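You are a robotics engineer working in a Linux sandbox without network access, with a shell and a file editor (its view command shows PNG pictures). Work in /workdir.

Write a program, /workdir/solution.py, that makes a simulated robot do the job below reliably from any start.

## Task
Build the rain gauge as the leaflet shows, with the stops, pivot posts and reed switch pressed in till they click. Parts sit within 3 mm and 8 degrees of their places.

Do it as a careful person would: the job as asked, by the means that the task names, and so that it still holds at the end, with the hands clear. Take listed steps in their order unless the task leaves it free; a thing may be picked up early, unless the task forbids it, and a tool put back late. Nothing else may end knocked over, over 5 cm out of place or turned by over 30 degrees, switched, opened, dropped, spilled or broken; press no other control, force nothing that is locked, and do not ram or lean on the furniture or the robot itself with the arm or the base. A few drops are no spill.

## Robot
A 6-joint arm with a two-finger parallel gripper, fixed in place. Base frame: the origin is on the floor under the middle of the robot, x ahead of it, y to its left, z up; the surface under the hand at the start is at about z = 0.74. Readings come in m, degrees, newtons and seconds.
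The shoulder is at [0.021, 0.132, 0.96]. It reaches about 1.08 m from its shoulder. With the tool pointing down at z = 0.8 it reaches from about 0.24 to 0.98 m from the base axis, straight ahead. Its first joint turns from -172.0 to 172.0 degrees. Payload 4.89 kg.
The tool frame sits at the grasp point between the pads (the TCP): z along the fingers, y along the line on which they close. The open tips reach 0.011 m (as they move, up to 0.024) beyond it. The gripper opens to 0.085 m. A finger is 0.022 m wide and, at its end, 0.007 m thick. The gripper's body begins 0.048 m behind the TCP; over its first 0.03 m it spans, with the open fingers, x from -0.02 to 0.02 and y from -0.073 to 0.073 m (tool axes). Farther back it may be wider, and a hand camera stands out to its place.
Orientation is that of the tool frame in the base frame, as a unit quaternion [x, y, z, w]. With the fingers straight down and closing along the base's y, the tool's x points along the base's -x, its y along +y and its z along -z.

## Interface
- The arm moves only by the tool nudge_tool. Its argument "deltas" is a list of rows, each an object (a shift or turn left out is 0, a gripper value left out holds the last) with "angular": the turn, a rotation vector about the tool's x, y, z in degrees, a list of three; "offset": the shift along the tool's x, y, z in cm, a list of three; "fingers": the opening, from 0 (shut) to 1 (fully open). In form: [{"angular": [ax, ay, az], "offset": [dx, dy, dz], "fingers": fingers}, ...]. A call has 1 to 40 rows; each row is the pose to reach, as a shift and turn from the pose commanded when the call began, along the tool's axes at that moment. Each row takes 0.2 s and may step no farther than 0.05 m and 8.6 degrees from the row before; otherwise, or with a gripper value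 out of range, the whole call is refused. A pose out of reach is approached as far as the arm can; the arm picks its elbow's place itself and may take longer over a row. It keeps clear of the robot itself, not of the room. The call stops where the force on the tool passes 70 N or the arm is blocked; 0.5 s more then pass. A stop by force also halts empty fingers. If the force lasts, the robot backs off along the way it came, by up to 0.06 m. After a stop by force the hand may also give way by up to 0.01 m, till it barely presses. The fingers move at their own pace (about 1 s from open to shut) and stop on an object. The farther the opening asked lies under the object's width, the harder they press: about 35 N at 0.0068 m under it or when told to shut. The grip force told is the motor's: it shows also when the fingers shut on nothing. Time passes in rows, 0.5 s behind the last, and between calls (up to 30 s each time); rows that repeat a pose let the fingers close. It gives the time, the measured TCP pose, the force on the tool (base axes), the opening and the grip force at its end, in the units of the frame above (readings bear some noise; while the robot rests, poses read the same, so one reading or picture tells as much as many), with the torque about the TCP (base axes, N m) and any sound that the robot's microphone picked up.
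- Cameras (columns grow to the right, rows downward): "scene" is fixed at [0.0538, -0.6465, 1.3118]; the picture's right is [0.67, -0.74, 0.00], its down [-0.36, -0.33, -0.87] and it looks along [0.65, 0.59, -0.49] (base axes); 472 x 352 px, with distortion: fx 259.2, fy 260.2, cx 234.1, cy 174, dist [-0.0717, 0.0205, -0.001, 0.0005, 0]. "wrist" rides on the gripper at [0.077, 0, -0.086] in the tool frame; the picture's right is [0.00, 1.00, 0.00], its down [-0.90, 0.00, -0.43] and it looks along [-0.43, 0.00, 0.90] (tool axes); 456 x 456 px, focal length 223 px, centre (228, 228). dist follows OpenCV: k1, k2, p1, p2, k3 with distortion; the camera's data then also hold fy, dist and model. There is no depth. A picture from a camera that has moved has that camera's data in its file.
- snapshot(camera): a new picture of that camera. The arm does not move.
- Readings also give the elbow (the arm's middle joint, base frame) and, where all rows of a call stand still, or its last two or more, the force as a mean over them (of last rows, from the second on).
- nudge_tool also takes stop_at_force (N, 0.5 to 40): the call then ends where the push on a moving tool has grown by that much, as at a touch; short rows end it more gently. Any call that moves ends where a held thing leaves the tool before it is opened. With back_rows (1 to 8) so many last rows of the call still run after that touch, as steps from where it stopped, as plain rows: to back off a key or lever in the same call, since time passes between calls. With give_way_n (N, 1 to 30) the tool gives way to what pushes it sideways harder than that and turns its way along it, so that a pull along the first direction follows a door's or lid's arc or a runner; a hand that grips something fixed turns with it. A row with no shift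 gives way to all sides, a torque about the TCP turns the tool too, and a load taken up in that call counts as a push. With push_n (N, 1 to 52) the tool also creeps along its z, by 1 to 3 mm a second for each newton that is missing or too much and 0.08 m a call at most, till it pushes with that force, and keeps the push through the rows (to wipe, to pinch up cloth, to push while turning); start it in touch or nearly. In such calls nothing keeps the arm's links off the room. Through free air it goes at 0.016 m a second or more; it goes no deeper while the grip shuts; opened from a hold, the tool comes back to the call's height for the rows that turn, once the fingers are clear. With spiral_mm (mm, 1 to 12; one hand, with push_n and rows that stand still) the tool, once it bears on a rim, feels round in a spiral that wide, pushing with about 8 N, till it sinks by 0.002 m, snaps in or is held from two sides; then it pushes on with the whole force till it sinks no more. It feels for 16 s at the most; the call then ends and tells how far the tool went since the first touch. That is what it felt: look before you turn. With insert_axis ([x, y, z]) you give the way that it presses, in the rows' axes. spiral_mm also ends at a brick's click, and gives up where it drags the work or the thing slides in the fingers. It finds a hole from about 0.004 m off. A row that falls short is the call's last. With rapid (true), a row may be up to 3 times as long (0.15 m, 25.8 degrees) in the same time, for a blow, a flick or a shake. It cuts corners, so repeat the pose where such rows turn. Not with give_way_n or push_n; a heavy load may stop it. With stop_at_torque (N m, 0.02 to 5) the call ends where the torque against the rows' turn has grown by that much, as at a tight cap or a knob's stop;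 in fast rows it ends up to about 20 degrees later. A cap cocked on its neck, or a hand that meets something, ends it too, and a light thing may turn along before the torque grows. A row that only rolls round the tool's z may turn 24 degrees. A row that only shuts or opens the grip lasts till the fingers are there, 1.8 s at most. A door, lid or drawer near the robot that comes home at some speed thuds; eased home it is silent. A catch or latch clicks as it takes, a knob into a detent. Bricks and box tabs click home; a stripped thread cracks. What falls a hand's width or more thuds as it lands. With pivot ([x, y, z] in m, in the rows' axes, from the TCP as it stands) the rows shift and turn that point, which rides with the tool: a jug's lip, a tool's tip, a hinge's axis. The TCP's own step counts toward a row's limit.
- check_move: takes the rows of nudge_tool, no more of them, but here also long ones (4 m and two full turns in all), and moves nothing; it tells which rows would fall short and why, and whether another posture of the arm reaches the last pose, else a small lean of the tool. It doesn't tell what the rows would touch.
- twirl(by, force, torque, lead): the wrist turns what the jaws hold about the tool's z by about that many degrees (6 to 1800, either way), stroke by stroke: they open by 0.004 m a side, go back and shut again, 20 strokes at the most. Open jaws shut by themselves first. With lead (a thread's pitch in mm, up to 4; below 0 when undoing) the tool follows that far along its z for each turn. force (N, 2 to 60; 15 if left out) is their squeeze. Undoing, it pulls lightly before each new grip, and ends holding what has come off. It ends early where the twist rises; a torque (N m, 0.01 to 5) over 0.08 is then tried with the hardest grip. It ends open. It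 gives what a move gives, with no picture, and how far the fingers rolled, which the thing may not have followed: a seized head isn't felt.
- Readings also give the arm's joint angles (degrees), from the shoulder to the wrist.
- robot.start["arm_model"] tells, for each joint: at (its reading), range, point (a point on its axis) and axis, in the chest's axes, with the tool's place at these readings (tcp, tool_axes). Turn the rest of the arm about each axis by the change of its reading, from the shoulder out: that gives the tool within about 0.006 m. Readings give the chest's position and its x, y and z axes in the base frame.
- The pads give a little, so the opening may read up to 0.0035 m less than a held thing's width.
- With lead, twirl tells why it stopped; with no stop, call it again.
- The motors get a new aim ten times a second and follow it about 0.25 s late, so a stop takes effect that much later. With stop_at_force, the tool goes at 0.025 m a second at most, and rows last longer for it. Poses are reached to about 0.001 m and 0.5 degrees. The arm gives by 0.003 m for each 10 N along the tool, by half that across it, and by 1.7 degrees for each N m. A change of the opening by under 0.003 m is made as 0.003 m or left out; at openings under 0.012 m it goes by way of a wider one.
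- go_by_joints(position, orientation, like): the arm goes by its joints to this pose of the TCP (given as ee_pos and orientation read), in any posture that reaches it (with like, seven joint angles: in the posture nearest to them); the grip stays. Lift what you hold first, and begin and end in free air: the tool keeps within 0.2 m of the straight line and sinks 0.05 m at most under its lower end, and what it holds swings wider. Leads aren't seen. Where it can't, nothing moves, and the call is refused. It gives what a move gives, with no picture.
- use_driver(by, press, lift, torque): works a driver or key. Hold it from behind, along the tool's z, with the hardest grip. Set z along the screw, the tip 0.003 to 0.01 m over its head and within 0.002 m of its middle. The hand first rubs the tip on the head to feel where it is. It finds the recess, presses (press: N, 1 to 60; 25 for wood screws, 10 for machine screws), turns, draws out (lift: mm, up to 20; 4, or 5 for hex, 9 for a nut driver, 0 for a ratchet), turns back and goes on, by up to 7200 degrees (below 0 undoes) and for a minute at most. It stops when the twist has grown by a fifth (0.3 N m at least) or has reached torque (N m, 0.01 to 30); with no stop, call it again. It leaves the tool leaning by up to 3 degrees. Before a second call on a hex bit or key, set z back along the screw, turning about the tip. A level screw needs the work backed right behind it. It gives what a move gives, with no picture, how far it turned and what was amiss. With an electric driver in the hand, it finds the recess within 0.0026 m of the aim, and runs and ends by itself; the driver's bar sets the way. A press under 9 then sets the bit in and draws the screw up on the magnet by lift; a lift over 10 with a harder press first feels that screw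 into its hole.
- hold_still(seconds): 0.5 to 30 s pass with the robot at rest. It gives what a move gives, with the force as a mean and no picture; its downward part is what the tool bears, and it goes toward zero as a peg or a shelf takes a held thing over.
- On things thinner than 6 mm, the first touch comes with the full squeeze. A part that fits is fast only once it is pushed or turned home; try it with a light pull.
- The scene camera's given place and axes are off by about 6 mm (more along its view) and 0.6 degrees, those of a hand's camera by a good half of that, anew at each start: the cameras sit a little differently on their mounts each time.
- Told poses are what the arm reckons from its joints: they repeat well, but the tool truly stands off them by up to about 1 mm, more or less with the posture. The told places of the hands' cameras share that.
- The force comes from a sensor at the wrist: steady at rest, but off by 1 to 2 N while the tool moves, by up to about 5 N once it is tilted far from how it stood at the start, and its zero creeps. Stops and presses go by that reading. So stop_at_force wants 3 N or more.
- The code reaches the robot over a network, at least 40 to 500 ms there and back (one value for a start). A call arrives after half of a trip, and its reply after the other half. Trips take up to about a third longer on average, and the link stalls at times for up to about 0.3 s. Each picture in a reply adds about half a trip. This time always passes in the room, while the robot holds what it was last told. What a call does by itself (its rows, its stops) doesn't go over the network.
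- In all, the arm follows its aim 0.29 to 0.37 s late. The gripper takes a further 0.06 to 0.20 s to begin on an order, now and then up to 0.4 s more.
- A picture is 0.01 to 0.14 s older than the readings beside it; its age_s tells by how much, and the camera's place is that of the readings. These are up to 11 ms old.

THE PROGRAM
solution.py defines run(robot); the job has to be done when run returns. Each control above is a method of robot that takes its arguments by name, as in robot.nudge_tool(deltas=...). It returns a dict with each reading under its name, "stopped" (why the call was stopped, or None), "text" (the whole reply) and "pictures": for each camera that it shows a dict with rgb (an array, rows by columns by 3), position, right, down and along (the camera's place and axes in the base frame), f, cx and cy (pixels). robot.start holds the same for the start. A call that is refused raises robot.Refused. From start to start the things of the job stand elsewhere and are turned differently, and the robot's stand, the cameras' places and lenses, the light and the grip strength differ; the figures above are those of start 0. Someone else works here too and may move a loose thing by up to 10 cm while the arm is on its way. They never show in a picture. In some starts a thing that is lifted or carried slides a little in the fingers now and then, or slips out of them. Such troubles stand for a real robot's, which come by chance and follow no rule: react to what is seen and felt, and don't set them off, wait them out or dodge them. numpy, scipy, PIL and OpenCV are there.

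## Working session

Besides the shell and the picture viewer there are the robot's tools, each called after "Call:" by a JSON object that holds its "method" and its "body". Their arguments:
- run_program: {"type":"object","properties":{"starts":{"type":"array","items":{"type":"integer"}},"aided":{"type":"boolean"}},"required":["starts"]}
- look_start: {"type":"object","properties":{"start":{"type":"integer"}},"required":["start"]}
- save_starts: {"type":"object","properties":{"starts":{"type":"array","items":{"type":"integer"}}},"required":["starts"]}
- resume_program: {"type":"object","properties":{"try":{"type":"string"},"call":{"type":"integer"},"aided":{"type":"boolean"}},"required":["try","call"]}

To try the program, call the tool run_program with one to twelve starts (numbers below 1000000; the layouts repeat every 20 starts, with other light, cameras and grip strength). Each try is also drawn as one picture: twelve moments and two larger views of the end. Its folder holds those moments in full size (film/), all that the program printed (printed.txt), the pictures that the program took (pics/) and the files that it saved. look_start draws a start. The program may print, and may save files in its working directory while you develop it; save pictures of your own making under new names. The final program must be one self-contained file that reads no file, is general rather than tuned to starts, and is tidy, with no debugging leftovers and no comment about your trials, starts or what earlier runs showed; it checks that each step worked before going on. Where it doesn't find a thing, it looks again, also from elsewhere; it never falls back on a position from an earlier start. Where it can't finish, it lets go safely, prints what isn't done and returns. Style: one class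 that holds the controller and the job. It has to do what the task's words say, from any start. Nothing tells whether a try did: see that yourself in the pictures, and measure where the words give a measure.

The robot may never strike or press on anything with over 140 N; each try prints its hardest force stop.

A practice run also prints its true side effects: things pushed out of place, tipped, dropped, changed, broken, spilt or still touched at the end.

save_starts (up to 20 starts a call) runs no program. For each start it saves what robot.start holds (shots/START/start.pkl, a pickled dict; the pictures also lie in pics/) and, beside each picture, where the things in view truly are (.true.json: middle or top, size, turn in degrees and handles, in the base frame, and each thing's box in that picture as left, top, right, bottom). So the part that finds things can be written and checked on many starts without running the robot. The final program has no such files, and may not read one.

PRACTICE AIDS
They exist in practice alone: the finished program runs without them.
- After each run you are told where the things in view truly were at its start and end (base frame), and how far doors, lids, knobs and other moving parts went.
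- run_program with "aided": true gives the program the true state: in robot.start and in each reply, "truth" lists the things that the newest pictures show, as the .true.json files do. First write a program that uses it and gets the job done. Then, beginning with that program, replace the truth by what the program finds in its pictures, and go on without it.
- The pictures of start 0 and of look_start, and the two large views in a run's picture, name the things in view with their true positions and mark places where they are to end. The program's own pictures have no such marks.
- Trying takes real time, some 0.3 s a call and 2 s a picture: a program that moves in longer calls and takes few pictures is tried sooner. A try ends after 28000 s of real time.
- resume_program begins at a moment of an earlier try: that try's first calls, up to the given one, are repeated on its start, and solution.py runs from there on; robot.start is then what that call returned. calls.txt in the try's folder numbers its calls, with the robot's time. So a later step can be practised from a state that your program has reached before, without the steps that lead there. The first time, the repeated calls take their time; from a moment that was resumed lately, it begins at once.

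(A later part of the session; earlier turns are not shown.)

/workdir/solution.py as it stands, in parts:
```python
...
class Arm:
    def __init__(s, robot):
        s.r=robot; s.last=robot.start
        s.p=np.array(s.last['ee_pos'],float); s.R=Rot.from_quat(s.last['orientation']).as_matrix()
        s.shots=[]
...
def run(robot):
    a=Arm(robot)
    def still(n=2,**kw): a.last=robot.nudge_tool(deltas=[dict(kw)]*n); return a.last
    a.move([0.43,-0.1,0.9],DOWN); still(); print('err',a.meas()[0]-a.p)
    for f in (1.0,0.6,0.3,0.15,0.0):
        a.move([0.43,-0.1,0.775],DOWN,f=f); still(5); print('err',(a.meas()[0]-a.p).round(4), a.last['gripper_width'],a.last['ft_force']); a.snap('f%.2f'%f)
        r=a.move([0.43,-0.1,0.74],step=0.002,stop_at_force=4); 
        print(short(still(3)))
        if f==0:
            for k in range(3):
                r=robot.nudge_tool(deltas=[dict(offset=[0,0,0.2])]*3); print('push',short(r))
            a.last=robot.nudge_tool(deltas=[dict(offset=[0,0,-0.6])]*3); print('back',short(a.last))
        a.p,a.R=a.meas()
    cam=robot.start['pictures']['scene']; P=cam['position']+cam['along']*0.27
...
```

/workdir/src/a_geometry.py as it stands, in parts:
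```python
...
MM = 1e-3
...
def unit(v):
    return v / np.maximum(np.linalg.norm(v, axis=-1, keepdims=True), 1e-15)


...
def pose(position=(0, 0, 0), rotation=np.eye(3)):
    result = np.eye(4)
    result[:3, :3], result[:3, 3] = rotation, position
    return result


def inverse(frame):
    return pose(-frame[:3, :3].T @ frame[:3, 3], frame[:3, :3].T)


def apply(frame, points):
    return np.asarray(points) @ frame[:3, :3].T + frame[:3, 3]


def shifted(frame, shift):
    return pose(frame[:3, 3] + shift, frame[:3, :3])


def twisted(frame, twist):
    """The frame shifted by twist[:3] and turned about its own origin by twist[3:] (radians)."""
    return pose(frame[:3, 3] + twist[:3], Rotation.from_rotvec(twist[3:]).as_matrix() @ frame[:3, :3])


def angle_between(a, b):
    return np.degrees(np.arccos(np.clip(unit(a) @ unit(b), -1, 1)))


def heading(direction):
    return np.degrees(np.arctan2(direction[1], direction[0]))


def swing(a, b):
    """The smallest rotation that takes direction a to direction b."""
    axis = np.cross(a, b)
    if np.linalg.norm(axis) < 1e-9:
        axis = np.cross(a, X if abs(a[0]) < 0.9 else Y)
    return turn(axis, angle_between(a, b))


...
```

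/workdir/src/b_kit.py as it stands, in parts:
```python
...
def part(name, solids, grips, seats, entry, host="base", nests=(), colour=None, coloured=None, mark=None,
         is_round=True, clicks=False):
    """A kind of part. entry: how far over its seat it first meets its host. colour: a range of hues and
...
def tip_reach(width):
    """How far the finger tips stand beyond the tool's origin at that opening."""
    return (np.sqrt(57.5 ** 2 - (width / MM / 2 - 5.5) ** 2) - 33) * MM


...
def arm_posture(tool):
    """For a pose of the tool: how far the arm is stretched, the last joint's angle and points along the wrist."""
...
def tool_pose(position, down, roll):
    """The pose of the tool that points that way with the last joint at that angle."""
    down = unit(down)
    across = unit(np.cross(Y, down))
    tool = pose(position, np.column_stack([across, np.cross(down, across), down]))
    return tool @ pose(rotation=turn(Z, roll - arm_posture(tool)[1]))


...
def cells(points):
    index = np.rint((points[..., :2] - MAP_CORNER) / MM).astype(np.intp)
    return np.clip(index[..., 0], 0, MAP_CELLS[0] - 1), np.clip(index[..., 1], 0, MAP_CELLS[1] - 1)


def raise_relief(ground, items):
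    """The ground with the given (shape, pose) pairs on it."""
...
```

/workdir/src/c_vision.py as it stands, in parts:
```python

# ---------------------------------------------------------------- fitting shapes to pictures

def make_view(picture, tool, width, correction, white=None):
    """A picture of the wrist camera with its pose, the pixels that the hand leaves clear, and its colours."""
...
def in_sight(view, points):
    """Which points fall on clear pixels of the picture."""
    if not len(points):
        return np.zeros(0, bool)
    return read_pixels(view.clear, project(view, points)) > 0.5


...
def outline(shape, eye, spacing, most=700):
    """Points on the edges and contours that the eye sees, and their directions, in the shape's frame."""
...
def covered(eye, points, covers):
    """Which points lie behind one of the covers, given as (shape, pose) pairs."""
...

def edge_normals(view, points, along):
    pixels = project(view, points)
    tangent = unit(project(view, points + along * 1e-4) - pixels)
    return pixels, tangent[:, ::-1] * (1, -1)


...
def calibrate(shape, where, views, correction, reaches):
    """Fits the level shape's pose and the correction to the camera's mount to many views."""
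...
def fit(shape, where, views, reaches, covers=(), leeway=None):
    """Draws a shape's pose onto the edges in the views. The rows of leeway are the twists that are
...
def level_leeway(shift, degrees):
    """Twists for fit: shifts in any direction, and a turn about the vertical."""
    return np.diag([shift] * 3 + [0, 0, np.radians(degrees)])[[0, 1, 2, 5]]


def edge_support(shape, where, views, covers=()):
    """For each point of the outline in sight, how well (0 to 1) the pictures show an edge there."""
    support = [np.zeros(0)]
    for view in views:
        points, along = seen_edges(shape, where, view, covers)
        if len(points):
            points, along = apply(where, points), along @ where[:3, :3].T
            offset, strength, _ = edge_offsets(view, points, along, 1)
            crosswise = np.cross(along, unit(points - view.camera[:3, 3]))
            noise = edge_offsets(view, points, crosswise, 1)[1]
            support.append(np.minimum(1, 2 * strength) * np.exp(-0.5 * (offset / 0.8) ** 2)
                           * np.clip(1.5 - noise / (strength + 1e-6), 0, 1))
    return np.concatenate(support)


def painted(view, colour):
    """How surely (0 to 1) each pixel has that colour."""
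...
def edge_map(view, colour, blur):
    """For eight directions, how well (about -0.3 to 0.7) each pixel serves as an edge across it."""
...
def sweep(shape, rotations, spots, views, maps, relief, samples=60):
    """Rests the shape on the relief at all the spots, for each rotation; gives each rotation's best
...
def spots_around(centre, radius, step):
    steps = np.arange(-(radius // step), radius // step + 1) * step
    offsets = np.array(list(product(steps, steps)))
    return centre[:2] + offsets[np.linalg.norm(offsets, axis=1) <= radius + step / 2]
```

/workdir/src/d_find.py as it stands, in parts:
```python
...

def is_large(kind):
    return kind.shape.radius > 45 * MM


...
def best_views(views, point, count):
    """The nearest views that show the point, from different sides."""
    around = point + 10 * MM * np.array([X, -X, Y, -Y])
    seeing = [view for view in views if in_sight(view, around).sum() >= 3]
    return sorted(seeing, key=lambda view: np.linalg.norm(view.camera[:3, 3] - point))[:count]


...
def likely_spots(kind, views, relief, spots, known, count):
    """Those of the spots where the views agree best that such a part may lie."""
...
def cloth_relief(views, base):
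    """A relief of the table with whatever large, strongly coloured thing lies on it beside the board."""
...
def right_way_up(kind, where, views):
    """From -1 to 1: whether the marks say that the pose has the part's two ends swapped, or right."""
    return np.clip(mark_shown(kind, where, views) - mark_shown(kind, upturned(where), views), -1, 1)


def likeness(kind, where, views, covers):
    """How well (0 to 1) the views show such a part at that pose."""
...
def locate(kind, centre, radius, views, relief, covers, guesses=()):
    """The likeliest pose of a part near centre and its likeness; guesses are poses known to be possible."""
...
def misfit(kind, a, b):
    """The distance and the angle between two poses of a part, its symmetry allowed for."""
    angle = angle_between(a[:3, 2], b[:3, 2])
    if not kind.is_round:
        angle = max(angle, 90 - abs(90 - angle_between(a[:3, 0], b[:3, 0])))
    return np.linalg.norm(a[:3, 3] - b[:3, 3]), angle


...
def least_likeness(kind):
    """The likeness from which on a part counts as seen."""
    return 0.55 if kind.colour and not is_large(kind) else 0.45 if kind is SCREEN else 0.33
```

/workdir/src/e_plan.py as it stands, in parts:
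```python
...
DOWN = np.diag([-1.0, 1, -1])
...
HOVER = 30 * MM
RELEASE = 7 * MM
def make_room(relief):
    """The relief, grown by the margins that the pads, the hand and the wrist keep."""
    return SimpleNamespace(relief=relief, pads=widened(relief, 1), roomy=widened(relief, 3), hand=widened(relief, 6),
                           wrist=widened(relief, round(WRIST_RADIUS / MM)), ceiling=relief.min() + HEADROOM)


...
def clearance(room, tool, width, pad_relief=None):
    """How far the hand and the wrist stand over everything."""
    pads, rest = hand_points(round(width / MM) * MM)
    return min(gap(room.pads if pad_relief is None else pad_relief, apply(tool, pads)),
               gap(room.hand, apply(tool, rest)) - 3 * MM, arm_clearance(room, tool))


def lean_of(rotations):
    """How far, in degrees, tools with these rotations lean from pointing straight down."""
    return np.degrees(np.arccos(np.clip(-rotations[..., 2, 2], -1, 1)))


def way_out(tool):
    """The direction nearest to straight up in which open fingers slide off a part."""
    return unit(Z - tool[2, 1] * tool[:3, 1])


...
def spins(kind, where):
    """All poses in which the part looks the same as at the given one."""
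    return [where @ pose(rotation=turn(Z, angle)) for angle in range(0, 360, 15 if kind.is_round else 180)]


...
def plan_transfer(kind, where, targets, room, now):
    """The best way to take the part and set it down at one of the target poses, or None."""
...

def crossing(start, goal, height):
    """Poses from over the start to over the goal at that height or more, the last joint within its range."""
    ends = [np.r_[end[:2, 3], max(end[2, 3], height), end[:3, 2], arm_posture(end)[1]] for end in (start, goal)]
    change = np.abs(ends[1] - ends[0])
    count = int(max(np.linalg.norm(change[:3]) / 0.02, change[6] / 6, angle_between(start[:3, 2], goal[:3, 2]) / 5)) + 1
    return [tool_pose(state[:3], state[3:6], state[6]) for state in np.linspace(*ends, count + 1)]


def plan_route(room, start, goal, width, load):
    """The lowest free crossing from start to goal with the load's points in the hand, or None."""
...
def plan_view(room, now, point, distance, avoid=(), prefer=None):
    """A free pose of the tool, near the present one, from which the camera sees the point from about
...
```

```bash
cd /workdir && cat > src/f_job.py <<'E'


# ---------------------------------------------------------------- the job

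LOOKOUT_HEIGHT = 0.31
LOOKOUTS = [(0.6, -0.15), (0.72, -0.15), (0.6, 0.1), (0.6, -0.4), (0.45, -0.15)]
TALLEST_LOOSE = 0.125
TOUCH = 6


class GaugeBuilder:
    """Finds the kit with the wrist camera and fits its parts in the leaflet's order. A step that goes
    wrong raises RuntimeError; the robot then frees its hand, looks again and retries."""

    def __init__(self, robot):
        self.robot = robot
        self.reading = robot.start
        self.correction = np.eye(4)
        self.white = None
        self.base = None
        self.ground = np.full(MAP_CELLS, 0.74, np.float32)
        self.base_views = []
        self.things = []
        self.held = None

    # ------------------------------------------------------------ moving

    @property
    def tool(self):
        return pose(self.reading["ee_pos"], Rotation.from_quat(self.reading["orientation"]).as_matrix())

    @property
    def width(self):
        return float(np.clip(self.reading["gripper_width"], 0, OPENING))

    def send(self, path, opening=None, **options):
        """One call of nudge_tool through the given poses."""
        back, rows = inverse(self.tool), []
        for step in back @ np.array(path):
            rows.append({"offset": (step[:3, 3] * 100).tolist(),
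                         "angular": Rotation.from_matrix(step[:3, :3]).as_rotvec(degrees=True).tolist()})
            if opening is not None:
                rows[-1]["fingers"] = float(np.clip(opening / OPENING, 0, 1))
        self.reading = self.robot.nudge_tool(deltas=rows, **options)
        if self.held and self.width < max(self.held.width - 4 * MM, 1.5 * MM) and opening is None:
            raise RuntimeError(f"the {self.held.thing.kind.name} slipped out of the fingers")

    def follow(self, path, pace=None):
        """Moves through the poses, in free air."""
        pace = pace or (0.02 if self.held else 0.04)
        while path:
            rows, previous = [], self.tool
            while path and len(rows) < 40 and turn_between(self.tool, previous) < 150:
                count = np.ceil(max(distance_between(previous, path[0]) / pace, turn_between(previous, path[0]) / 8, 1))
                previous = between(previous, path[0], 1 / count)
                rows.append(previous)
                path = path[int(count == 1):]
            self.send(rows)
            if self.reading["stopped"] or distance_between(self.tool, previous) > 12 * MM:
                raise RuntimeError(f"a move fell short: {self.reading['stopped'] or 'out of reach'}")

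    def reach(self, goal, pace=None):
        """Moves straight to the pose and corrects what is left of the way."""
        for _ in range(3):
            self.follow([goal], pace)
            if distance_between(self.tool, goal) < 0.3 * MM and turn_between(self.tool, goal) < 0.3:
                break

    def feel(self, goal, force=TOUCH):
        """Moves slowly towards the pose till something pushes back; gives the way that is left."""
        count = int(np.clip(distance_between(self.tool, goal) / (2 * MM), 2, 40))
        self.send([between(self.tool, goal, (k + 1) / count) for k in range(count)], stop_at_force=force)
        return distance_between(self.tool, goal)

    def set_fingers(self, opening):
        self.send([self.tool] * 3, opening)

    def rise(self, height):
        self.follow([shifted(self.tool, height * way_out(self.tool))], 0.01)

    def travel(self, goal, opening=None):
        """Goes up, across and down to the pose, clear of everything known. An empty hand goes far only
        at a height where a thing that someone has moved can't be in its way."""
        load = pose()[None, :3, 3]
        if self.held:
            load = apply(inverse(self.held.hold), self.held.thing.kind.shape.points)
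        careful = not self.held and np.linalg.norm((goal - self.tool)[:2, 3]) > 0.12
        room = self.blind_room() if careful else self.room()
        width = max(self.width, opening or 0)
        path = plan_route(room, self.tool, goal, width, load)
        if path is None:
            halfway = tool_pose(np.r_[0.7 * (self.tool + goal)[:2, 3] / 2, self.ground.min() + 0.22], -Z, 0)
            legs = [plan_route(room, a, b, width, load) for a, b in ((self.tool, halfway), (halfway, goal))]
            if None in legs:
                raise RuntimeError("there is no free way for the hand")
            path = legs[0] + legs[1]
        if distance_between(self.tool, path[0]) > 2 * MM:
            self.follow(path[:1])
        if opening is not None and opening > self.width + 3 * MM:
            self.set_fingers(opening)
        self.follow(path[1:])
        if opening is not None and opening < self.width - 3 * MM:
            self.set_fingers(opening)
        if distance_between(self.tool, goal) > 2 * MM:
            self.follow([goal])

    # ------------------------------------------------------------ what is known of the table

    def solids(self, without=None):
        """The (shape, pose) pairs of all parts that lie about or are fitted."""
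        left_out = [without, self.held and self.held.thing]
        return [(thing.kind.shape, thing.pose) for thing in self.things if not any(thing is other for other in left_out)]

    def relief(self, without=None):
        return raise_relief(self.ground, [(BASE, self.base)] + self.solids(without))

    def room(self, without=None):
        return make_room(self.relief(without)) if self.base is not None else self.blind_room()

    def blind_room(self):
        """The room in which a loose part may stand anywhere."""
        relief = self.ground if self.base is None else self.relief()
        room = make_room(np.maximum(relief, self.ground.min() + TALLEST_LOOSE))
        room.ceiling -= TALLEST_LOOSE
        return room

    def of_kind(self, kind):
        return [thing for thing in self.things if thing.kind is kind]

    def seat_pose(self, kind, index):
        host = self.base if kind.host == "base" else next(t.pose for t in self.things if t.kind.name == kind.host)
        return host @ kind.seats[index]

    def free_seats(self, kind):
        return [index for index in range(len(kind.seats)) if all(t.seat != index for t in self.of_kind(kind))]

    def forget(self, thing):
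        self.things = [other for other in self.things if other is not thing]

    # ------------------------------------------------------------ looking

    def look(self):
        self.send([self.tool])
        picture = self.robot.snapshot(camera="wrist")["pictures"]["wrist"]
        return make_view(picture, self.tool, self.width, self.correction, self.white)

    def look_at(self, point, distance, room, avoid=(), prefer=None):
        """A view of the point, from other directions than the views to avoid; None if there is no room."""
        others = [unit(view.camera[:3, 3] - point) for view in avoid]
        tool = plan_view(room, self.tool, point, distance, others, prefer)
        if tool is None:
            return None
        self.travel(tool, OPENING)
        return self.look()

    def find_base(self):
        """Finds the base in its jig by its red socket and its outline."""
        for x, y in LOOKOUTS:
            self.travel(pose((x, y, self.ground.min() + LOOKOUT_HEIGHT), DOWN), OPENING)
            view = self.look()
            where = spot_base(view, self.ground.min())
            if where is not None:
                self.base, self.white, self.base_views = where, view.white, [view]
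                self.ground = raise_relief(self.ground, [(LEAFLET, where)])
                return
        raise RuntimeError("the base can't be found")

    def overfly(self, points):
        """Views of the table round the points, taken from over any loose part."""
        room, views = self.blind_room(), []
        for point in points:
            views.append(self.look_at(np.r_[point[:2], self.ground.min() + TALLEST_LOOSE], 0.125, room))
        return [view for view in views if view]

    def survey(self, margin=0):
        rows = np.arange(-0.2 - margin, 0.13, 0.15)
        columns = np.linspace(-0.39 - margin, 0.39 + margin, 6 + round(margin / 0.08))
        return self.overfly([apply(self.base, (x, y, 0)) for k, x in enumerate(rows) for y in columns[::(-1) ** k]])

    def calibrate_camera(self, room, attitudes):
        """Looks at the base with the hand turned and leaning, to learn how the camera sits on its mount."""
        for bearing, lean in attitudes:
            axes = self.base[:3, :3] @ turn(Z, bearing) @ turn(Y, lean) @ DOWN
            tools = [pose(self.base[:3, 3] - axes @ (0.02, 0, back), axes) for back in np.arange(0.06, 0.2, 0.01)]
            tool = next((tool for tool in tools if clearance(room, tool, OPENING, room.hand) > 12 * MM), None)
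            if tool is not None:
                self.travel(tool, OPENING)
                self.base_views.append(self.look())
                self.base, self.correction = calibrate(SOCKETS, self.base, self.base_views, self.correction, (6, 4, 2))
        self.base, self.correction = calibrate(SOCKETS, self.base, self.base_views, self.correction, (1.5, 1))

    def take_stock(self):
        """Learns the camera's mount and where the base and all the parts are."""
        self.find_base()
        views = self.survey()
        self.base_views += [view for view in views if in_sight(view, SOCKETS.points + self.base[:3, 3]).mean() > 0.8]
        self.base, self.correction = calibrate(BASE, self.base, self.base_views, self.correction, (6, 4, 3, 2))
        self.calibrate_camera(self.blind_room(), [(-45, 0), (-90, 20), (0, 25), (45, 0), (90, 20)])
        for view in views:
            view.camera = view.told @ self.correction
        self.ground = raise_relief(cloth_relief(views + self.base_views[:1], self.base),
                                   [(shape, self.base) for shape in (BOARD, NESTS, LEAFLET)])
        for kind in SEARCH_ORDER:
            self.search(kind, views, self.base[:3, 3], 0.6)
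        self.calibrate_camera(self.room(), [(90, 0), (45, 25), (0, -20), (-45, 25), (-90, 0)])

    def search(self, kind, views, centre, radius):
        """Adds the missing parts of a kind that the views show within radius of the centre."""
        missing = len(kind.seats) - len(self.of_kind(kind))
        relief, covers, found = self.relief(), self.solids() + [(NESTS, self.base)], []
        spots = spots_around(centre, radius, 2.5 * MM)
        x, y, _ = apply(inverse(self.base), np.column_stack([spots, np.zeros(len(spots))])).T
        spots = spots[(x > -0.4) & (x < 0.26) & (np.abs(y) < 0.6)]
        berths = self.berths(kind)
        known = covers + [(SOCKETS, self.base), (LABEL, self.base)]

        def centres():
            yield from (berth[:3, 3] for berth in berths if kind is SPIKE and distance_between(berth, pose(centre)) < radius)
            yield from likely_spots(kind, views, relief, spots, known, 14 if kind is SCREEN else missing + 3)

        for point in centres() if missing else ():
            chosen = best_views(views, point, 4)
            near = [berth for berth in berths if np.linalg.norm((berth[:3, 3] - point)[:2]) < 15 * MM]
            if chosen and not any(np.linalg.norm((t.pose[:3, 3] - point)[:2]) < 8 * MM for t in found + self.of_kind(kind)):
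                score, where = locate(kind, point, 8 * MM + kind.shape.radius / 4, chosen, relief, covers, near)
                if score > 0.8 * least_likeness(kind) and all(distance_between(where, t.pose) > 8 * MM
                                                              for t in found + self.of_kind(kind)):
                    found.append(SimpleNamespace(kind=kind, pose=where, likeness=score, seat=None, failures=0))
            if sum(thing.likeness > 1.2 * least_likeness(kind) for thing in found) >= missing:
                break
        self.things += sorted(found, key=lambda thing: -thing.likeness)[:missing]

    def berths(self, kind):
        """The poses of a kind in its nests and, once its host is fitted, in its free seats."""
        hosted = kind.host == "base" or any(t.kind.name == kind.host and t.seat is not None for t in self.things)
        return ([self.base @ nest for nest in kind.nests]
                + [self.seat_pose(kind, index) for index in self.free_seats(kind) if hosted])

    def seek(self, kind, near=None):
        """Looks for the missing parts of a kind: round where one was last, else all over the table."""
        count = len(self.of_kind(kind))
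        if near is not None:
            views = self.overfly(near + 0.075 * np.array([-X - Y, -X + Y, X + Y, X - Y, 0 * X]))
            self.search(kind, views, near, 0.18)
        if len(self.of_kind(kind)) == count:
            self.search(kind, self.survey(0.08), self.base[:3, 3], 0.65)

    def notice_moves(self, views, besides=None):
        """Finds again any loose part that the views should show and don't."""
        for thing in [t for t in self.things if t.seat is None and t is not besides]:
            kind, covers = thing.kind, self.solids(thing)
            seeing = [view for view in views if distance_between(view.camera, thing.pose) < 0.2 + 2 * kind.shape.radius
                      and share_seen(kind.shape, thing.pose, view, covers) > (0.4 if is_large(kind) else 0.9)]
            if seeing:
                where = fit(kind.shape, thing.pose, seeing, (3, 1.5), covers, level_leeway(1.5 * MM, 2))
                if likeness(kind, where, seeing, covers) < 0.45 * least_likeness(kind):
                    print(f"A {kind.name} is no longer where it was.")
                    self.forget(thing)
                    self.seek(kind, thing.pose[:3, 3])

    def inspect(self, thing):
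        """Measures a part's pose in near views from two or three sides."""
        kind, room, views = thing.kind, self.room(), []
        top = np.r_[thing.pose[:2, 3], apply(thing.pose, kind.shape.corners)[:, 2].max()]
        distance = 0.135 + kind.shape.radius / 2
        for _ in range(2):
            views += filter(None, [self.look_at(top, distance, room, views)])
        for end in SIDES:
            if kind.mark and abs(right_way_up(kind, thing.pose, views)) < 0.5:
                prefer = unit(end * thing.pose[:3, 2] + 1.1 * Z)
                views += filter(None, [self.look_at(top, distance, room, prefer=prefer)])
        guesses = [thing.pose] + [berth for berth in self.berths(kind) if distance_between(berth, thing.pose) < 12 * MM]
        score, where = locate(kind, thing.pose[:3, 3], 10 * MM, views, self.relief(thing),
                              self.solids(thing) + [(NESTS, self.base), (SOCKETS, self.base)], guesses)
        if score < least_likeness(kind):
            self.forget(thing)
            self.seek(kind, thing.pose[:3, 3])
            raise RuntimeError(f"a {kind.name} was not where it was expected")
        thing.pose, thing.likeness = where, score
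        self.notice_moves(views, thing)
        return views

    # ------------------------------------------------------------ handling

    def pick(self, thing, plan):
        """Takes the part as planned, after a last look from over it, and lifts it."""
        kind, covers = thing.kind, self.solids(thing) + [(NESTS, self.base)]
        goal = plan.source @ plan.hold
        self.travel(shifted(goal, HOVER * way_out(goal)), plan.opening)
        view = self.look()
        where = fit(kind.shape, plan.source, [view], (3, 2, 1), covers, sight_leeway(view, plan.source, 1.2 * MM))
        if likeness(kind, where, [view], covers) < 0.5 * least_likeness(kind) and share_seen(kind.shape, where, view, covers) > 0.5:
            raise RuntimeError(f"the {kind.name} has moved")
        goal = where @ plan.hold
        self.reach(shifted(goal, 16 * MM * way_out(goal)))
        self.feel(goal)
        if self.reading["stopped"]:
            if distance_between(self.tool, goal) > 2.5 * MM:
                raise RuntimeError(f"the fingers met something on their way to the {kind.name}")
            self.rise(0.6 * MM)
        else:
            self.reach(goal)
        hold = inverse(shifted(where, self.tool[:3, 1] * (self.tool[:3, 1] @ (self.tool - goal)[:3, 3]))) @ self.tool
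        self.set_fingers(0)
        if not max(plan.width - 3.5 * MM, 1.5 * MM) < self.width < plan.width + 2.5 * MM:
            self.set_fingers(plan.opening)
            raise RuntimeError(f"the fingers did not close on the {kind.name} as planned")
        self.held = SimpleNamespace(thing=thing, hold=hold, width=self.width)
        self.rise(kind.entry + 12 * MM)

    def measure_hold(self, view):
        """Corrects the held part's pose in the fingers."""
        kind, tool = self.held.thing.kind, self.tool
        where = tool @ inverse(self.held.hold)
        leeway = None
        if not is_large(kind):
            x, y, z = tool[:3, :3].T
            leeway = [np.r_[0.7 * MM * x, 0 * x], np.r_[0.3 * MM * y, 0 * x], np.r_[0.7 * MM * z, 0 * x],
                      np.r_[0 * x, 0.02 * y]]
        where = fit(kind.shape, where, [view], (4, 2.5, 1.5, 1), leeway=leeway)
        self.held.hold = inverse(where) @ tool

    def measure_host(self, kind, view):
        """How far this view shows the part's host to stand off its known pose, as a pose to put before it."""
        host = next((thing for thing in self.things if thing.kind.name == kind.host), None)
        shape, known = (host.kind.shape, host.pose) if host else (SOCKETS, self.base)
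        covers = self.solids(host) + [(kind.shape, self.tool @ inverse(self.held.hold))]
        return fit(shape, known, [view], (3, 2, 1), covers, level_leeway(0.5 * MM, 0.2)) @ inverse(known)

    def let_go(self):
        """Opens the fingers on the part where it is and draws the hand up."""
        thing, hold, width = self.held.thing, self.held.hold, self.held.width
        thing.pose, self.held = self.tool @ inverse(hold), None
        self.set_fingers(max(width + RELEASE, 14 * MM))
        self.rise(HOVER)

    def insert(self, seat):
        """Carries the held part to its seat, lowers it in by feel and lets go."""
        kind = self.held.thing.kind
        self.travel(shifted(seat @ self.held.hold, (kind.entry + 12 * MM) * Z))
        view = self.look()
        self.measure_hold(view)
        goal = self.measure_host(kind, view) @ seat @ self.held.hold
        self.reach(shifted(goal, (kind.entry + 3 * MM) * Z))
        self.feel(shifted(goal, -2 * MM * Z))
        if self.tool[2, 3] - goal[2, 3] > 0.7 * kind.entry:
            self.send([self.tool] * 3, push_n=10, spiral_mm=3, insert_axis=(-self.tool[2, :3]).tolist())
        self.let_go()

    def press(self, thing):
        """Presses a part home with the tips of the shut fingers; tells whether it clicked."""
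        room = self.room(thing)
        top = apply(thing.pose, thing.kind.shape.corners[:, 2].max() * Z)
        tools = [pose(top + tip_reach(0) * Z, self.base[:3, :3] @ turn(Z, bearing) @ DOWN) for bearing in (90, -90)]
        tools = [tool for tool in tools if clearance(room, tool, 0) > -2 * MM]
        if not tools:
            raise RuntimeError(f"there is no room to press the {thing.kind.name}")
        goal = min(tools, key=lambda tool: abs(arm_posture(tool)[1] - arm_posture(self.tool)[1]))
        self.travel(shifted(goal, 12 * MM * Z), 0)
        self.reach(shifted(goal, 4 * MM * Z))
        self.feel(shifted(goal, -10 * MM * Z))
        for force in (20, 35, 50):
            self.send([self.tool] * 6, push_n=force)
        self.rise(HOVER)

    def set_aside(self, thing):
        """Moves a part that can't be fitted from where it lies to a free spot, in a handier attitude."""
        kind, room = thing.kind, self.room(thing)
        for attitudes in handy_attitudes(kind, thing.pose, self.base):
            targets = free_places(kind, attitudes, room, self.base)
            plan = targets and plan_transfer(kind, thing.pose, targets, room, self.tool)
            if plan:
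                self.pick(thing, plan)
                self.put_down(targets[plan.target])
                return
        raise RuntimeError(f"the {kind.name} can't be gripped where it lies")

    def put_down(self, target):
        goal = target @ self.held.hold
        self.travel(shifted(goal, 10 * MM * Z))
        self.feel(shifted(goal, -4 * MM * Z), 4)
        self.let_go()

    def fit_part(self, kind):
        """One step towards filling a seat of that kind."""
        loose = [thing for thing in self.of_kind(kind) if thing.seat is None]
        if not loose:
            return self.seek(kind)
        thing = min(loose, key=lambda t: (t.failures, -round(t.likeness, 1), distance_between(t.pose, self.tool)))
        self.inspect(thing)
        free = self.free_seats(kind)
        seats = [(index, spun) for index in free[:2 if kind.host == "base" else 1]
                 for spun in spins(kind, self.seat_pose(kind, index))]
        slack = 2 * MM * kind.clicks
        plan = plan_transfer(kind, thing.pose, [shifted(seat, slack * Z) for _, seat in seats], self.room(thing), self.tool)
        if plan is None:
            return self.set_aside(thing)
        index, seat = seats[plan.target]
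        self.pick(thing, plan)
        self.insert(seat)
        if kind.clicks:
            self.press(thing)
        thing.pose = seat
        self.inspect(thing)
        thing.seat = index

    def free_hand(self):
        """After a mishap: lets go of what is held, or notes that it is gone, and draws the hand up."""
        if self.held:
            thing = self.held.thing
            thing.pose, self.held = self.tool @ inverse(self.held.hold), None
        self.set_fingers(self.width + RELEASE)
        self.follow([shifted(self.tool, 0.05 * Z)])

    def build(self):
        self.take_stock()
        for kind in LEAFLET_STEPS:
            for _ in range(4 + 3 * len(kind.seats)):
                if self.free_seats(kind):
                    try:
                        self.fit_part(kind)
                    except RuntimeError as mishap:
                        print(f"Trying again: {mishap}.")
                        self.free_hand()
            if self.free_seats(kind):
                print(f"Not done: the {kind.name} and the steps after it.")
                break
        self.travel(pose(apply(self.base, (-0.2, 0, 0.26)), DOWN), OPENING)


def run(robot):
    GaugeBuilder(robot).build()
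E
python3 - <<'E'
s=open('src/a_geometry.py').read()
s=s.replace('''def heading(direction):
    return np.degrees(np.arctan2(direction[1], direction[0]))
''','''def distance_between(a, b):
    return np.linalg.norm(a[:3, 3] - b[:3, 3])


def turn_between(a, b):
    return np.degrees(Rotation.from_matrix(a[:3, :3].T @ b[:3, :3]).magnitude())


def between(a, b, share):
    """The pose at that share of the straight way from a to b."""
    rotation = Rotation.from_matrix(b[:3, :3] @ a[:3, :3].T).as_rotvec()
    return twisted(a, share * np.r_[b[:3, 3] - a[:3, 3], rotation])
''')
open('src/a_geometry.py','w').write(s)
s=open('src/c_vision.py').read()
s=s.replace('''def edge_normals(''','''def share_seen(shape, where, view, covers):
    """How much of the shape lies in the picture and not behind the hand or a cover."""
    points = apply(where, shape.points[::5])
    return (in_sight(view, points) & ~covered(view.camera[:3, 3], points, covers)).mean()


def edge_normals(''')
s=s.replace('''def edge_support(''','''def sight_leeway(view, where, shift):
    """Twists for fit: shifts across the line of sight."""
    return shift * np.hstack([swing(Z, where[:3, 3] - view.camera[:3, 3]).T[:2], np.zeros((2, 3))])


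def edge_support(''')
open('src/c_vision.py','w').write(s)
s=open('src/d_find.py').read()
s=s.replace('''def is_large(kind):''','''SEARCH_ORDER = [SPIKE, BODY, FUNNEL, BUCKET, FILTER, POST, SWITCH, STOP, LEVEL, SCREEN]


def spot_base(view, table):
    """The base's pose in a view from high up, tried behind each red spot; None if it isn't there."""
    red = cv2.GaussianBlur(painted(view, SWITCH.colour) * view.clear, (0, 0), 2)
    maps, board, found = [edge_map(view, None, 0.8)], np.full(MAP_CELLS, table + 10 * MM, np.float32), []
    for row, column in np.argwhere((red == cv2.dilate(red, np.ones((15, 15)))) & (red > 0.08))[:30]:
        ray = view.camera[:3, :3] @ np.r_[((column, row) - view.centre) / view.f, 1]
        socket = view.camera[:3, 3] + ray * (table + 25 * MM - view.camera[2, 3]) / min(ray[2], -0.1)
        for rotation in (turn(Z, angle) for angle in range(-48, 49, 4)):
            spots = spots_around(socket - rotation @ SWITCH.seats[0][:3, 3], 12 * MM, 2 * MM)
            found += sweep(BASE, [rotation], spots, [view], maps, board, 120)
    if found:
        where = fit(BASE, max(found, key=lambda item: item[0])[1], [view], (3, 2, 1), (), level_leeway(3 * MM, 3))
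        if edge_support(BASE, where, [view]).mean() > 0.42 and share_seen(BASE, where, view, ()) > 0.8:
            return where
    return None


def is_large(kind):''')
s=s.replace("return np.linalg.norm(a[:3, 3] - b[:3, 3]), angle","return distance_between(a, b), angle")
open('src/d_find.py','w').write(s)
s=open('src/e_plan.py').read()
s=s.replace('''def crossing(''','''def handy_attitudes(kind, where, base):
    """Lists of rotations to set a part down in, the handiest first: standing if it can, else lying crosswise."""
    standing = [base[:3, :3] @ spun[:3, :3] for spun in spins(kind, pose())]
    lying = [base[:3, :3] @ turn(Z, bearing) @ turn(Y, 90) @ spun[:3, :3]
             for bearing in (90, -90, 60, -60) for spun in spins(kind, pose())]
    if not kind.is_round:
        lying += [rotation @ turn(Z, 90) for rotation in lying]
    as_it_is = [turn(Z, bearing) @ where[:3, :3] for bearing in range(0, 360, 30)]
    can_stand = kind.mark or is_large(kind) or kind is FILTER
    return [standing] * bool(can_stand) + [lying] * (not is_large(kind)) + [as_it_is]


def free_places(kind, rotations, room, base):
    """Poses in these rotations on the freest spots of the table before the board."""
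    table = room.relief.min()
    freedom = cv2.distanceTransform((room.relief < table + 2 * MM).astype(np.uint8), cv2.DIST_L2, 3) * MM
    spots = apply(base, [(x, y, 0) for x in (-0.18, -0.2, -0.23, -0.26) for y in np.arange(-0.2, 0.21, 0.02)])
    enough = kind.shape.radius + 45 * MM
    merit = np.minimum(freedom[cells(spots)], enough) - 0.02 * np.linalg.norm(spots - base[:3, 3], axis=1)
    spot = spots[merit.argmax()]
    if freedom[cells(spot)] < kind.shape.radius + 10 * MM:
        return []
    return [pose(np.r_[spot[:2], table - (kind.shape.corners @ rotation[2]).min()], rotation) for rotation in rotations]


def crossing(''')
open('src/e_plan.py','w').write(s)
E
cat > dev/hooks.py <<'E'


# ======== development hooks
import time as _time, pickle as _pickle
_G = GaugeBuilder
_LOG = []
def _mm(v): return '(' + ','.join('%.1f' % x for x in np.asarray(v) * 1000) + ')'
def _rel(self, W): return _mm(apply(inverse(self.base), W[:3, 3])) + ' t%.0f' % angle_between(W[:3, 2], Z)
def _say(self, *a): print('[%d %.0fs c%.0f]' % (self._calls, self.reading.get('time', 0), _time.process_time()), *a, flush=True)
_G._calls = 0
def _wrap(name, after=None, before=None):
    old = getattr(_G, name)
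    def new(self, *a, **k):
        b = before(self, *a, **k) if before else None
        r = old(self, *a, **k)
        if after: after(self, r, b, *a, **k)
        return r
    setattr(_G, name, new)
def _send(self, r, b, path, opening=None, **k):
    rd = self.reading
    extra = {x: rd[x] for x in rd if x not in ('stopped', 'text', 'time', 'ee_pos', 'orientation', 'ft_force', 'torque', 'gripper_width', 'gripper_force', 'joint angles', 'elbow', 'mean force', 'truth', 'pictures', 'chest position', 'chest axes')}
    if k or rd['stopped'] or extra:
        _say(self, '   send', {x: k[x] for x in k if x != 'insert_axis'}, 'left', _mm(path[-1][:3, 3] - self.tool[:3, 3]), 'F', np.round(rd['ft_force'], 1), 'w%.1f' % (rd['gripper_width'] * 1e3), (rd['stopped'] or '')[:70], extra or '')
        if 'spiral_mm' in k or extra: print('      ', rd['text'][:260].replace('\n', ' | '))
def _count(self, *a, **k): self._calls += 1
_wrap('send', _send, _count)
def _look(self, v, b):
    self._calls += 1; v.n = len(_LOG); v.tool = self.tool; v.width = self.width
    _LOG.append(dict(raw=np.clip(v.rgb, 0, 255).astype(np.uint8), told=v.told, camera=v.camera, f=v.f, centre=v.centre, tool=self.tool, width=self.width, white=v.white, items=[], base=self.base, call=self._calls,
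                     things=[(t.kind.name, t.pose, t.seat) for t in self.things], held=self.held and (self.held.thing.kind.name, self.held.hold)))
_wrap('look', _look)
def _stock(self, r, b):
    _say(self, 'base', _mm(self.base[:3, 3]), 'corr', _mm(self.correction[:3, 3]))
    print('   ', ' | '.join('%s %s %.2f' % (t.kind.name, _rel(self, t.pose), t.likeness) for t in self.things if t.kind is not SPIKE), [round(t.likeness, 2) for t in self.of_kind(SPIKE)])
_wrap('take_stock', _stock)
def _insp(self, views, b, t):
    _say(self, 'inspect', t.kind.name, _rel(self, t.pose), '%.2f' % t.likeness, 'moved', _mm(t.pose[:3, 3] - b[:3, 3]), 'views', [v.n for v in views])
    for v in views: _LOG[v.n]['items'].append((t.kind.name, t.pose))
_wrap('inspect', _insp, lambda self, t: t.pose)
def _pickb(self, t, p):
    g = p.source @ p.hold
    _say(self, 'pick', t.kind.name, 'lean %.0f roll %.0f cost %.1f open %.0f' % (lean_of(g[:3, :3]), arm_posture(g)[1], p.cost, p.opening * 1e3))
def _pick(self, r, b, t, p): _say(self, '  held w%.1f' % (self.held.width * 1e3), 'view', len(_LOG) - 1)
_wrap('pick', _pick, _pickb)
def _mh(self, r, b, v):
    d = inverse(self.held.hold); o = inverse(b); W = self.tool @ d
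    _LOG[v.n]['items'].append((self.held.thing.kind.name, W))
    _say(self, '  hold change (tool)', _mm(d[:3, 3] - o[:3, 3]), '%.1fdeg' % angle_between(d[:3, 2], o[:3, 2]), 'like %.2f' % likeness(self.held.thing.kind, W, [v], ()), 'view', v.n)
_wrap('measure_hold', _mh, lambda self, v: self.held.hold)
def _mho(self, r, b, kind, v):
    _say(self, '  host off', _mm(apply(r, self.base[:3, 3]) - self.base[:3, 3]))
    if kind.host == 'base': _LOG[v.n]['items'].append(('sockets', r @ self.base))
_wrap('measure_host', _mho)
_wrap('let_go', None, lambda self: _say(self, '  let go at', _rel(self, self.tool @ inverse(self.held.hold))))
_wrap('seek', lambda self, r, b, kind, near=None: _say(self, 'seek', kind.name, [(_rel(self, t.pose), round(t.likeness, 2)) for t in self.of_kind(kind)]))
def run(robot):
    g = _G(robot)
    try:
        g.build()
    finally:
        _say(g, 'end')
        _pickle.dump(_LOG, open('log.pkl', 'wb'))
E
cat > dev/make.sh <<'E'
#!/bin/bash
# usage: make.sh [extra files...]   (no args: clean solution)
cd /workdir; cat src/*.py "$@" > solution.py; python3 -m py_compile solution.py && wc -l solution.py; rm -rf __pycache__
E
chmod +x dev/make.sh; cat > dev/first.py <<'E'
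LEAFLET_STEPS = LEAFLET_STEPS[:3]
E
dev/make.sh dev/hooks.py dev/first.py; python3 -m pyflakes solution.py 2>&1 | head
```

```text
1586 solution.py
python3.13: No module named pyflakes
```

Call:
{"method": "run_program", "body": {"starts": [0], "aided": true}}

```text
start 0: the program ran to its end; ended at 537 s after 336 calls; force stops 0; side effects: none; picture: runs/008_start0/film.png
truly, at the start (base frame, m): drain screen middle [0.534, 0.216, 0.747], turned -17.0 degrees; drain screen middle [0.649, 0.105, 0.757], turned 5.0 degrees; tipping bucket middle [0.635, 0.015, 0.764], turned -90.0 degrees; bubble level middle [0.495, -0.304, 0.747], turned 145.0 degrees; gauge body middle [0.763, 0.095, 0.799], turned -90.0 degrees; collector funnel middle [0.77, -0.435, 0.779], turned -90.0 degrees; leaf filter middle [0.773, -0.256, 0.773], turned 102.0 degrees; bird spike middle [0.575, -0.375, 0.795], turned -90.0 degrees; bird spike middle [0.575, -0.427, 0.795], turned -90.0 degrees; bird spike middle [0.575, -0.479, 0.795], turned -90.0 degrees; bird spike middle [0.635, -0.375, 0.795], turned -90.0 degrees; bird spike middle [0.635, -0.427, 0.795], turned -90.0 degrees; bird spike middle [0.635, -0.479, 0.795], turned -90.0 degrees; bucket stop middle [0.519, 0.121, 0.746], turned -121.0 degrees; bucket stop middle [0.544, 0.071, 0.756], turned -111.0 degrees; pivot post middle [0.575, 0.045, 0.767], turned -90.0 degrees
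truly, at the end (base frame, m): drain screen middle [0.534, 0.216, 0.747], turned -17.0 degrees; drain screen middle [0.649, 0.105, 0.757], turned 5.0 degrees; tipping bucket middle [0.635, 0.015, 0.764], turned -90.0 degrees; bubble level middle [0.495, -0.304, 0.747], turned 145.0 degrees; gauge body middle [0.763, 0.095, 0.799], turned -90.0 degrees; collector funnel middle [0.77, -0.435, 0.779], turned -90.0 degrees; leaf filter middle [0.773, -0.256, 0.773], turned 102.0 degrees; bird spike middle [0.575, -0.375, 0.795], turned -90.0 degrees; bird spike middle [0.575, -0.427, 0.795], turned -90.0 degrees; bird spike middle [0.575, -0.479, 0.795], turned -90.0 degrees; bird spike middle [0.635, -0.375, 0.795], turned -90.0 degrees; bird spike middle [0.635, -0.427, 0.795], turned -90.0 degrees; bird spike middle [0.635, -0.479, 0.795], turned -90.0 degrees; bucket stop middle [0.519, 0.121, 0.746], turned -121.0 degrees; bucket stop middle [0.475, -0.18, 0.746], turned 30.0 degrees; pivot post middle [0.575, 0.045, 0.767], turned -90.0 degrees
0.0, 130.9, 150.1, 90.0, 19.0] | elbow: [0.1709,
[332 527s c56]    send {'stop_at_force': 4} left (0.4,0.4,-4.0) F [-0.4 -0.2  0.3] w11.6 stopped in row 6: the force on the tool changed by as much as was aske {"joints allow a turn about the tool's z of": [150.0, -190.0], 'stopped in row 6': "the force on the tool changed by as much as was asked; the commanded pose now lies on the row's line, as far along as the tool got"}
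       time: 527.4 | ee_pos: [0.4761, -0.1825, 0.7686] | orientation: [0.502, 0.865, 0.001, -0.005] | ft_force: [-0.4, -0.2, 0.3] | torque: [0.01, -0.05, 0.02] | gripper_width: 0.0116 | gripper_force: 34.8 | joint angles: [-40.9, 20.9, 0.0, 130.9, 151.2, 89.9, 19.4] | elbow: [0.179,
[332 527s c56]   let go at (-180.4,-20.3,-14.4) t90
[333 529s c56]    send {} left (0.1,0.0,0.0) F [-0.3 -0.3 -0.2] w18.4  {"joints allow a turn about the tool's z of": [150.0, -190.0]}
       time: 529.3 | ee_pos: [0.476, -0.1825, 0.7686] | orientation: [0.502, 0.865, 0.001, -0.005] | ft_force: [-0.3, -0.3, -0.2] | mean force: [-0.5, -0.37, -0.21] | torque: [0.03, -0.01, 0.01] | gripper_width: 0.0184 | gripper_force: 0.0 | joint angles: [-40.9, 20.9, 0.0, 130.9, 1
[334 531s c56]    send {} left (-0.0,0.0,0.7) F [-0.6 -0.2 -0.7] w18.4  {"joints allow a turn about the tool's z of": [150.0, -190.0]}
       time: 530.9 | ee_pos: [0.4761, -0.1825, 0.7979] | orientation: [0.502, 0.865, 0.001, -0.005] | ft_force: [-0.6, -0.2, -0.7] | torque: [0.02, -0.07, -0.01] | gripper_width: 0.0184 | gripper_force: 0.0 | joint angles: [-40.9, 16.4, 0.0, 130.0, 145.8, 89.9, 19.4] | elbow: [0.155
Not done: the stop and the steps after it.
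[335 533s c57]    send {} left (0.0,0.1,-0.1) F [-0.7 -0.2 -0.7] w84.8  {"joints allow a turn about the tool's z of": [150.0, -190.0]}
       time: 533.4 | ee_pos: [0.4761, -0.1826, 0.798] | orientation: [0.502, 0.865, 0.001, -0.005] | ft_force: [-0.7, -0.2, -0.7] | mean force: [-0.7, -0.07, -0.7] | torque: [0.01, -0.08, -0.01] | gripper_width: 0.0848 | gripper_force: 0.1 | joint angles: [-40.9, 16.4, 0.0, 130.0, 1
[336 537s c57]    send {} left (0.1,-0.8,-0.0) F [-0.4 -0.1 -0.5] w85.2  {"joints allow a turn about the tool's z of": [210.0, -130.0]}
       time: 536.7 | ee_pos: [0.455, -0.1588, 1.0202] | orientation: [0.002, 1.0, 0.002, 0.0] | ft_force: [-0.4, -0.1, -0.5] | torque: [-0.01, -0.03, -0.01] | gripper_width: 0.0852 | gripper_force: 0.1 | joint angles: [-40.3, -9.5, 0.0, 116.8, 107.2, 89.8, -40.1] | elbow: [0.0109, 0
[336 537s c57] end
```

```bash
cd /workdir && wc -l src/*.py dev/hooks.py && grep -v -e "send {} " -e "^       time" runs/008_start0/printed.txt | cut -c1-170 | head -60
```

```text
  151 src/a_geometry.py
  221 src/b_kit.py
  271 src/c_vision.py
  238 src/d_find.py
  210 src/e_plan.py
  432 src/f_job.py
   62 dev/hooks.py
 1585 total
[88 163s c40] base (655.1,-159.9,760.2) corr (0.6,4.0,1.2)
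    body (106.9,255.7,39.4) t0 0.49 | funnel (236.1,-136.5,144.7) t134 0.38 | bucket (-20.3,174.9,3.2) t2 0.54 | filter (117.9,-95.7,12.6) t0 0.74 | post (-139.1,41.0,-16
[96 176s c41] inspect stop (-111.0,230.4,-4.2) t90 0.76 moved (-0.0,-0.4,0.7) views [29, 30]
[96 176s c41] pick stop lean 0 roll -77 cost 0.1 open 21
[104 190s c41]    send {'stop_at_force': 6} left (0.9,-0.6,0.5) F [-0.1  0.3 -0.3] w21.3  {"joints allow a turn about the tool's z of": [250.0, -90.0]}
[109 196s c41]   held w11.6 view 31
[112 204s c42]    send {'stop_at_force': 4} left (0.4,0.4,-4.1) F [ 0.  -0.5  0.3] w11.6 stopped in row 7: the force on the tool changed by as much as was aske {"joints a
[112 204s c42]   let go at (-180.3,-20.4,-14.3) t90
[121 216s c42] inspect stop (-183.0,-21.3,-14.4) t90 0.80 moved (-2.6,-0.9,-0.1) views [32, 33]
[121 216s c43] pick stop lean 0 roll 18 cost 0.0 open 21
[129 229s c43]    send {'stop_at_force': 6} left (-0.1,0.5,0.1) F [-1.1 -0.6  0. ] w21.3  {"joints allow a turn about the tool's z of": [150.0, -190.0]}
[134 236s c43]   held w11.6 view 34
[136 239s c43]    send {'stop_at_force': 4} left (0.0,-0.2,-3.7) F [-0.9 -0.8  0.6] w11.6 stopped in row 6: the force on the tool changed by as much as was aske {"joints 
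[136 239s c43]   let go at (-180.1,-19.9,-14.8) t90
[145 251s c43] inspect stop (-178.2,-18.7,-14.5) t90 0.81 moved (1.9,1.2,0.2) views [35, 36]
[145 251s c44] pick stop lean 2 roll 19 cost 0.1 open 21
[153 264s c44]    send {'stop_at_force': 6} left (0.5,-0.1,0.4) F [-0.5  0.  -0.1] w20.7  {"joints allow a turn about the tool's z of": [150.0, -190.0]}
[158 271s c44]   held w11.6 view 37
[160 274s c44]    send {'stop_at_force': 4} left (-0.2,-0.2,-3.7) F [-0.8  0.1  1. ] w11.6 stopped in row 7: the force on the tool changed by as much as was aske {"joints
[160 274s c44]   let go at (-179.8,-19.8,-14.7) t90
[169 286s c45] inspect stop (-179.7,-19.8,-14.7) t90 0.81 moved (0.1,-0.0,-0.0) views [38, 39]
[169 286s c45] pick stop lean 7 roll 16 cost 0.2 open 21
[177 299s c45]    send {'stop_at_force': 6} left (0.3,-1.0,-0.9) F [-0.4  0.2  0.2] w21.3  {"joints allow a turn about the tool's z of": [160.0, -190.0]}
[182 306s c45]   held w11.6 view 40
[186 311s c45]    send {'stop_at_force': 4} left (0.0,0.3,-4.0) F [-1.5 -0.3  0.6] w11.6 stopped in row 7: the force on the tool changed by as much as was aske {"joints a
[186 311s c45]   let go at (-180.1,-20.3,-14.5) t90
[195 324s c46] inspect stop (-179.1,-19.2,-14.5) t90 0.79 moved (1.0,1.0,-0.0) views [41, 42]
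[195 324s c47] pick stop lean 2 roll 18 cost 0.1 open 21
[203 337s c47]    send {'stop_at_force': 6} left (0.7,-0.4,0.2) F [-0.7 -0.4  0.1] w21.6  {"joints allow a turn about the tool's z of": [150.0, -190.0]}
[208 344s c47]   held w11.2 view 43
[210 347s c47]    send {'stop_at_force': 4} left (0.2,0.1,-4.0) F [-0.6 -0.1  0.2] w11.2 stopped in row 7: the force on the tool changed by as much as was aske {"joints a
[210 347s c47]   let go at (-180.2,-20.2,-14.4) t90
[219 360s c48] inspect stop (-177.3,-18.6,-14.9) t90 0.76 moved (2.9,1.6,-0.5) views [44, 45]
[219 360s c49] pick stop lean 0 roll 19 cost 0.1 open 21
[227 374s c49]    send {'stop_at_force': 6} left (-0.2,0.5,-0.3) F [-0.8 -0.2 -0.1] w20.7  {"joints allow a turn about the tool's z of": [150.0, -190.0]}
[232 380s c49]   held w11.6 view 46
[234 383s c49]    send {'stop_at_force': 4} left (-0.6,0.5,-3.9) F [-0.4 -0.2  0.8] w11.6 stopped in row 7: the force on the tool changed by as much as was aske {"joints 
[234 383s c49]   let go at (-179.4,-20.4,-14.5) t90
[243 395s c50] inspect stop (-179.2,-19.8,-14.9) t90 0.79 moved (0.2,0.6,-0.3) views [47, 48]
[243 395s c51] pick stop lean 8 roll 14 cost 0.2 open 21
[251 409s c51]    send {'stop_at_force': 6} left (0.8,-0.3,-0.3) F [-0.3 -0.1  0.7] w21.6  {"joints allow a turn about the tool's z of": [160.0, -190.0]}
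[256 415s c51]   held w11.6 view 49
[260 421s c51]    send {'stop_at_force': 4} left (0.3,0.3,-3.6) F [-0.8  0.3  0.5] w11.6 stopped in row 7: the force on the tool changed by as much as was aske {"joints a
[260 421s c51]   let go at (-180.2,-20.3,-14.8) t90
[269 433s c52] inspect stop (-183.6,-21.9,-15.0) t90 0.75 moved (-3.4,-1.6,-0.2) views [50, 51]
[269 433s c53] pick stop lean 4 roll 16 cost 0.1 open 21
[275 445s c53]    send {'stop_at_force': 6} left (0.4,0.0,0.2) F [-0.3 -0.3  0.1] w21.6  {"joints allow a turn about the tool's z of": [160.0, -190.0]}
[280 451s c53]   held w11.6 view 52
[282 454s c53]    send {'stop_at_force': 4} left (-0.3,0.6,-3.5) F [-0.2  0.2 -0.1] w11.6 stopped in row 7: the force on the tool changed by as much as was aske {"joints 
[282 454s c53]   let go at (-179.7,-20.6,-15.0) t90
[291 467s c53] inspect stop (-179.9,-21.3,-14.9) t90 0.79 moved (-0.2,-0.7,0.1) views [53, 54]
[291 467s c54] pick stop lean 7 roll 15 cost 0.2 open 21
[299 480s c55]    send {'stop_at_force': 6} left (-0.2,-0.4,-0.3) F [-0.7 -0.1  0.3] w20.7  {"joints allow a turn about the tool's z of": [160.0, -190.0]}
[304 487s c55]   held w11.6 view 55
[308 492s c55]    send {'stop_at_force': 4} left (-0.1,0.2,-3.9) F [-0.4  0.  -0.4] w11.6 stopped in row 7: the force on the tool changed by as much as was aske {"joints 
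[308 492s c55]   let go at (-180.0,-20.3,-14.6) t90
[317 505s c55] inspect stop (-179.8,-19.7,-14.5) t90 0.80 moved (0.2,0.5,0.1) views [56, 57]
[317 505s c56] pick stop lean 1 roll 19 cost 0.1 open 21
[325 518s c56]    send {'stop_at_force': 6} left (0.2,-0.0,-0.2) F [-0.2 -1.1 -0.2] w20.7  {"joints allow a turn about the tool's z of": [150.0, -190.0]}
[330 524s c56]   held w11.6 view 58
```

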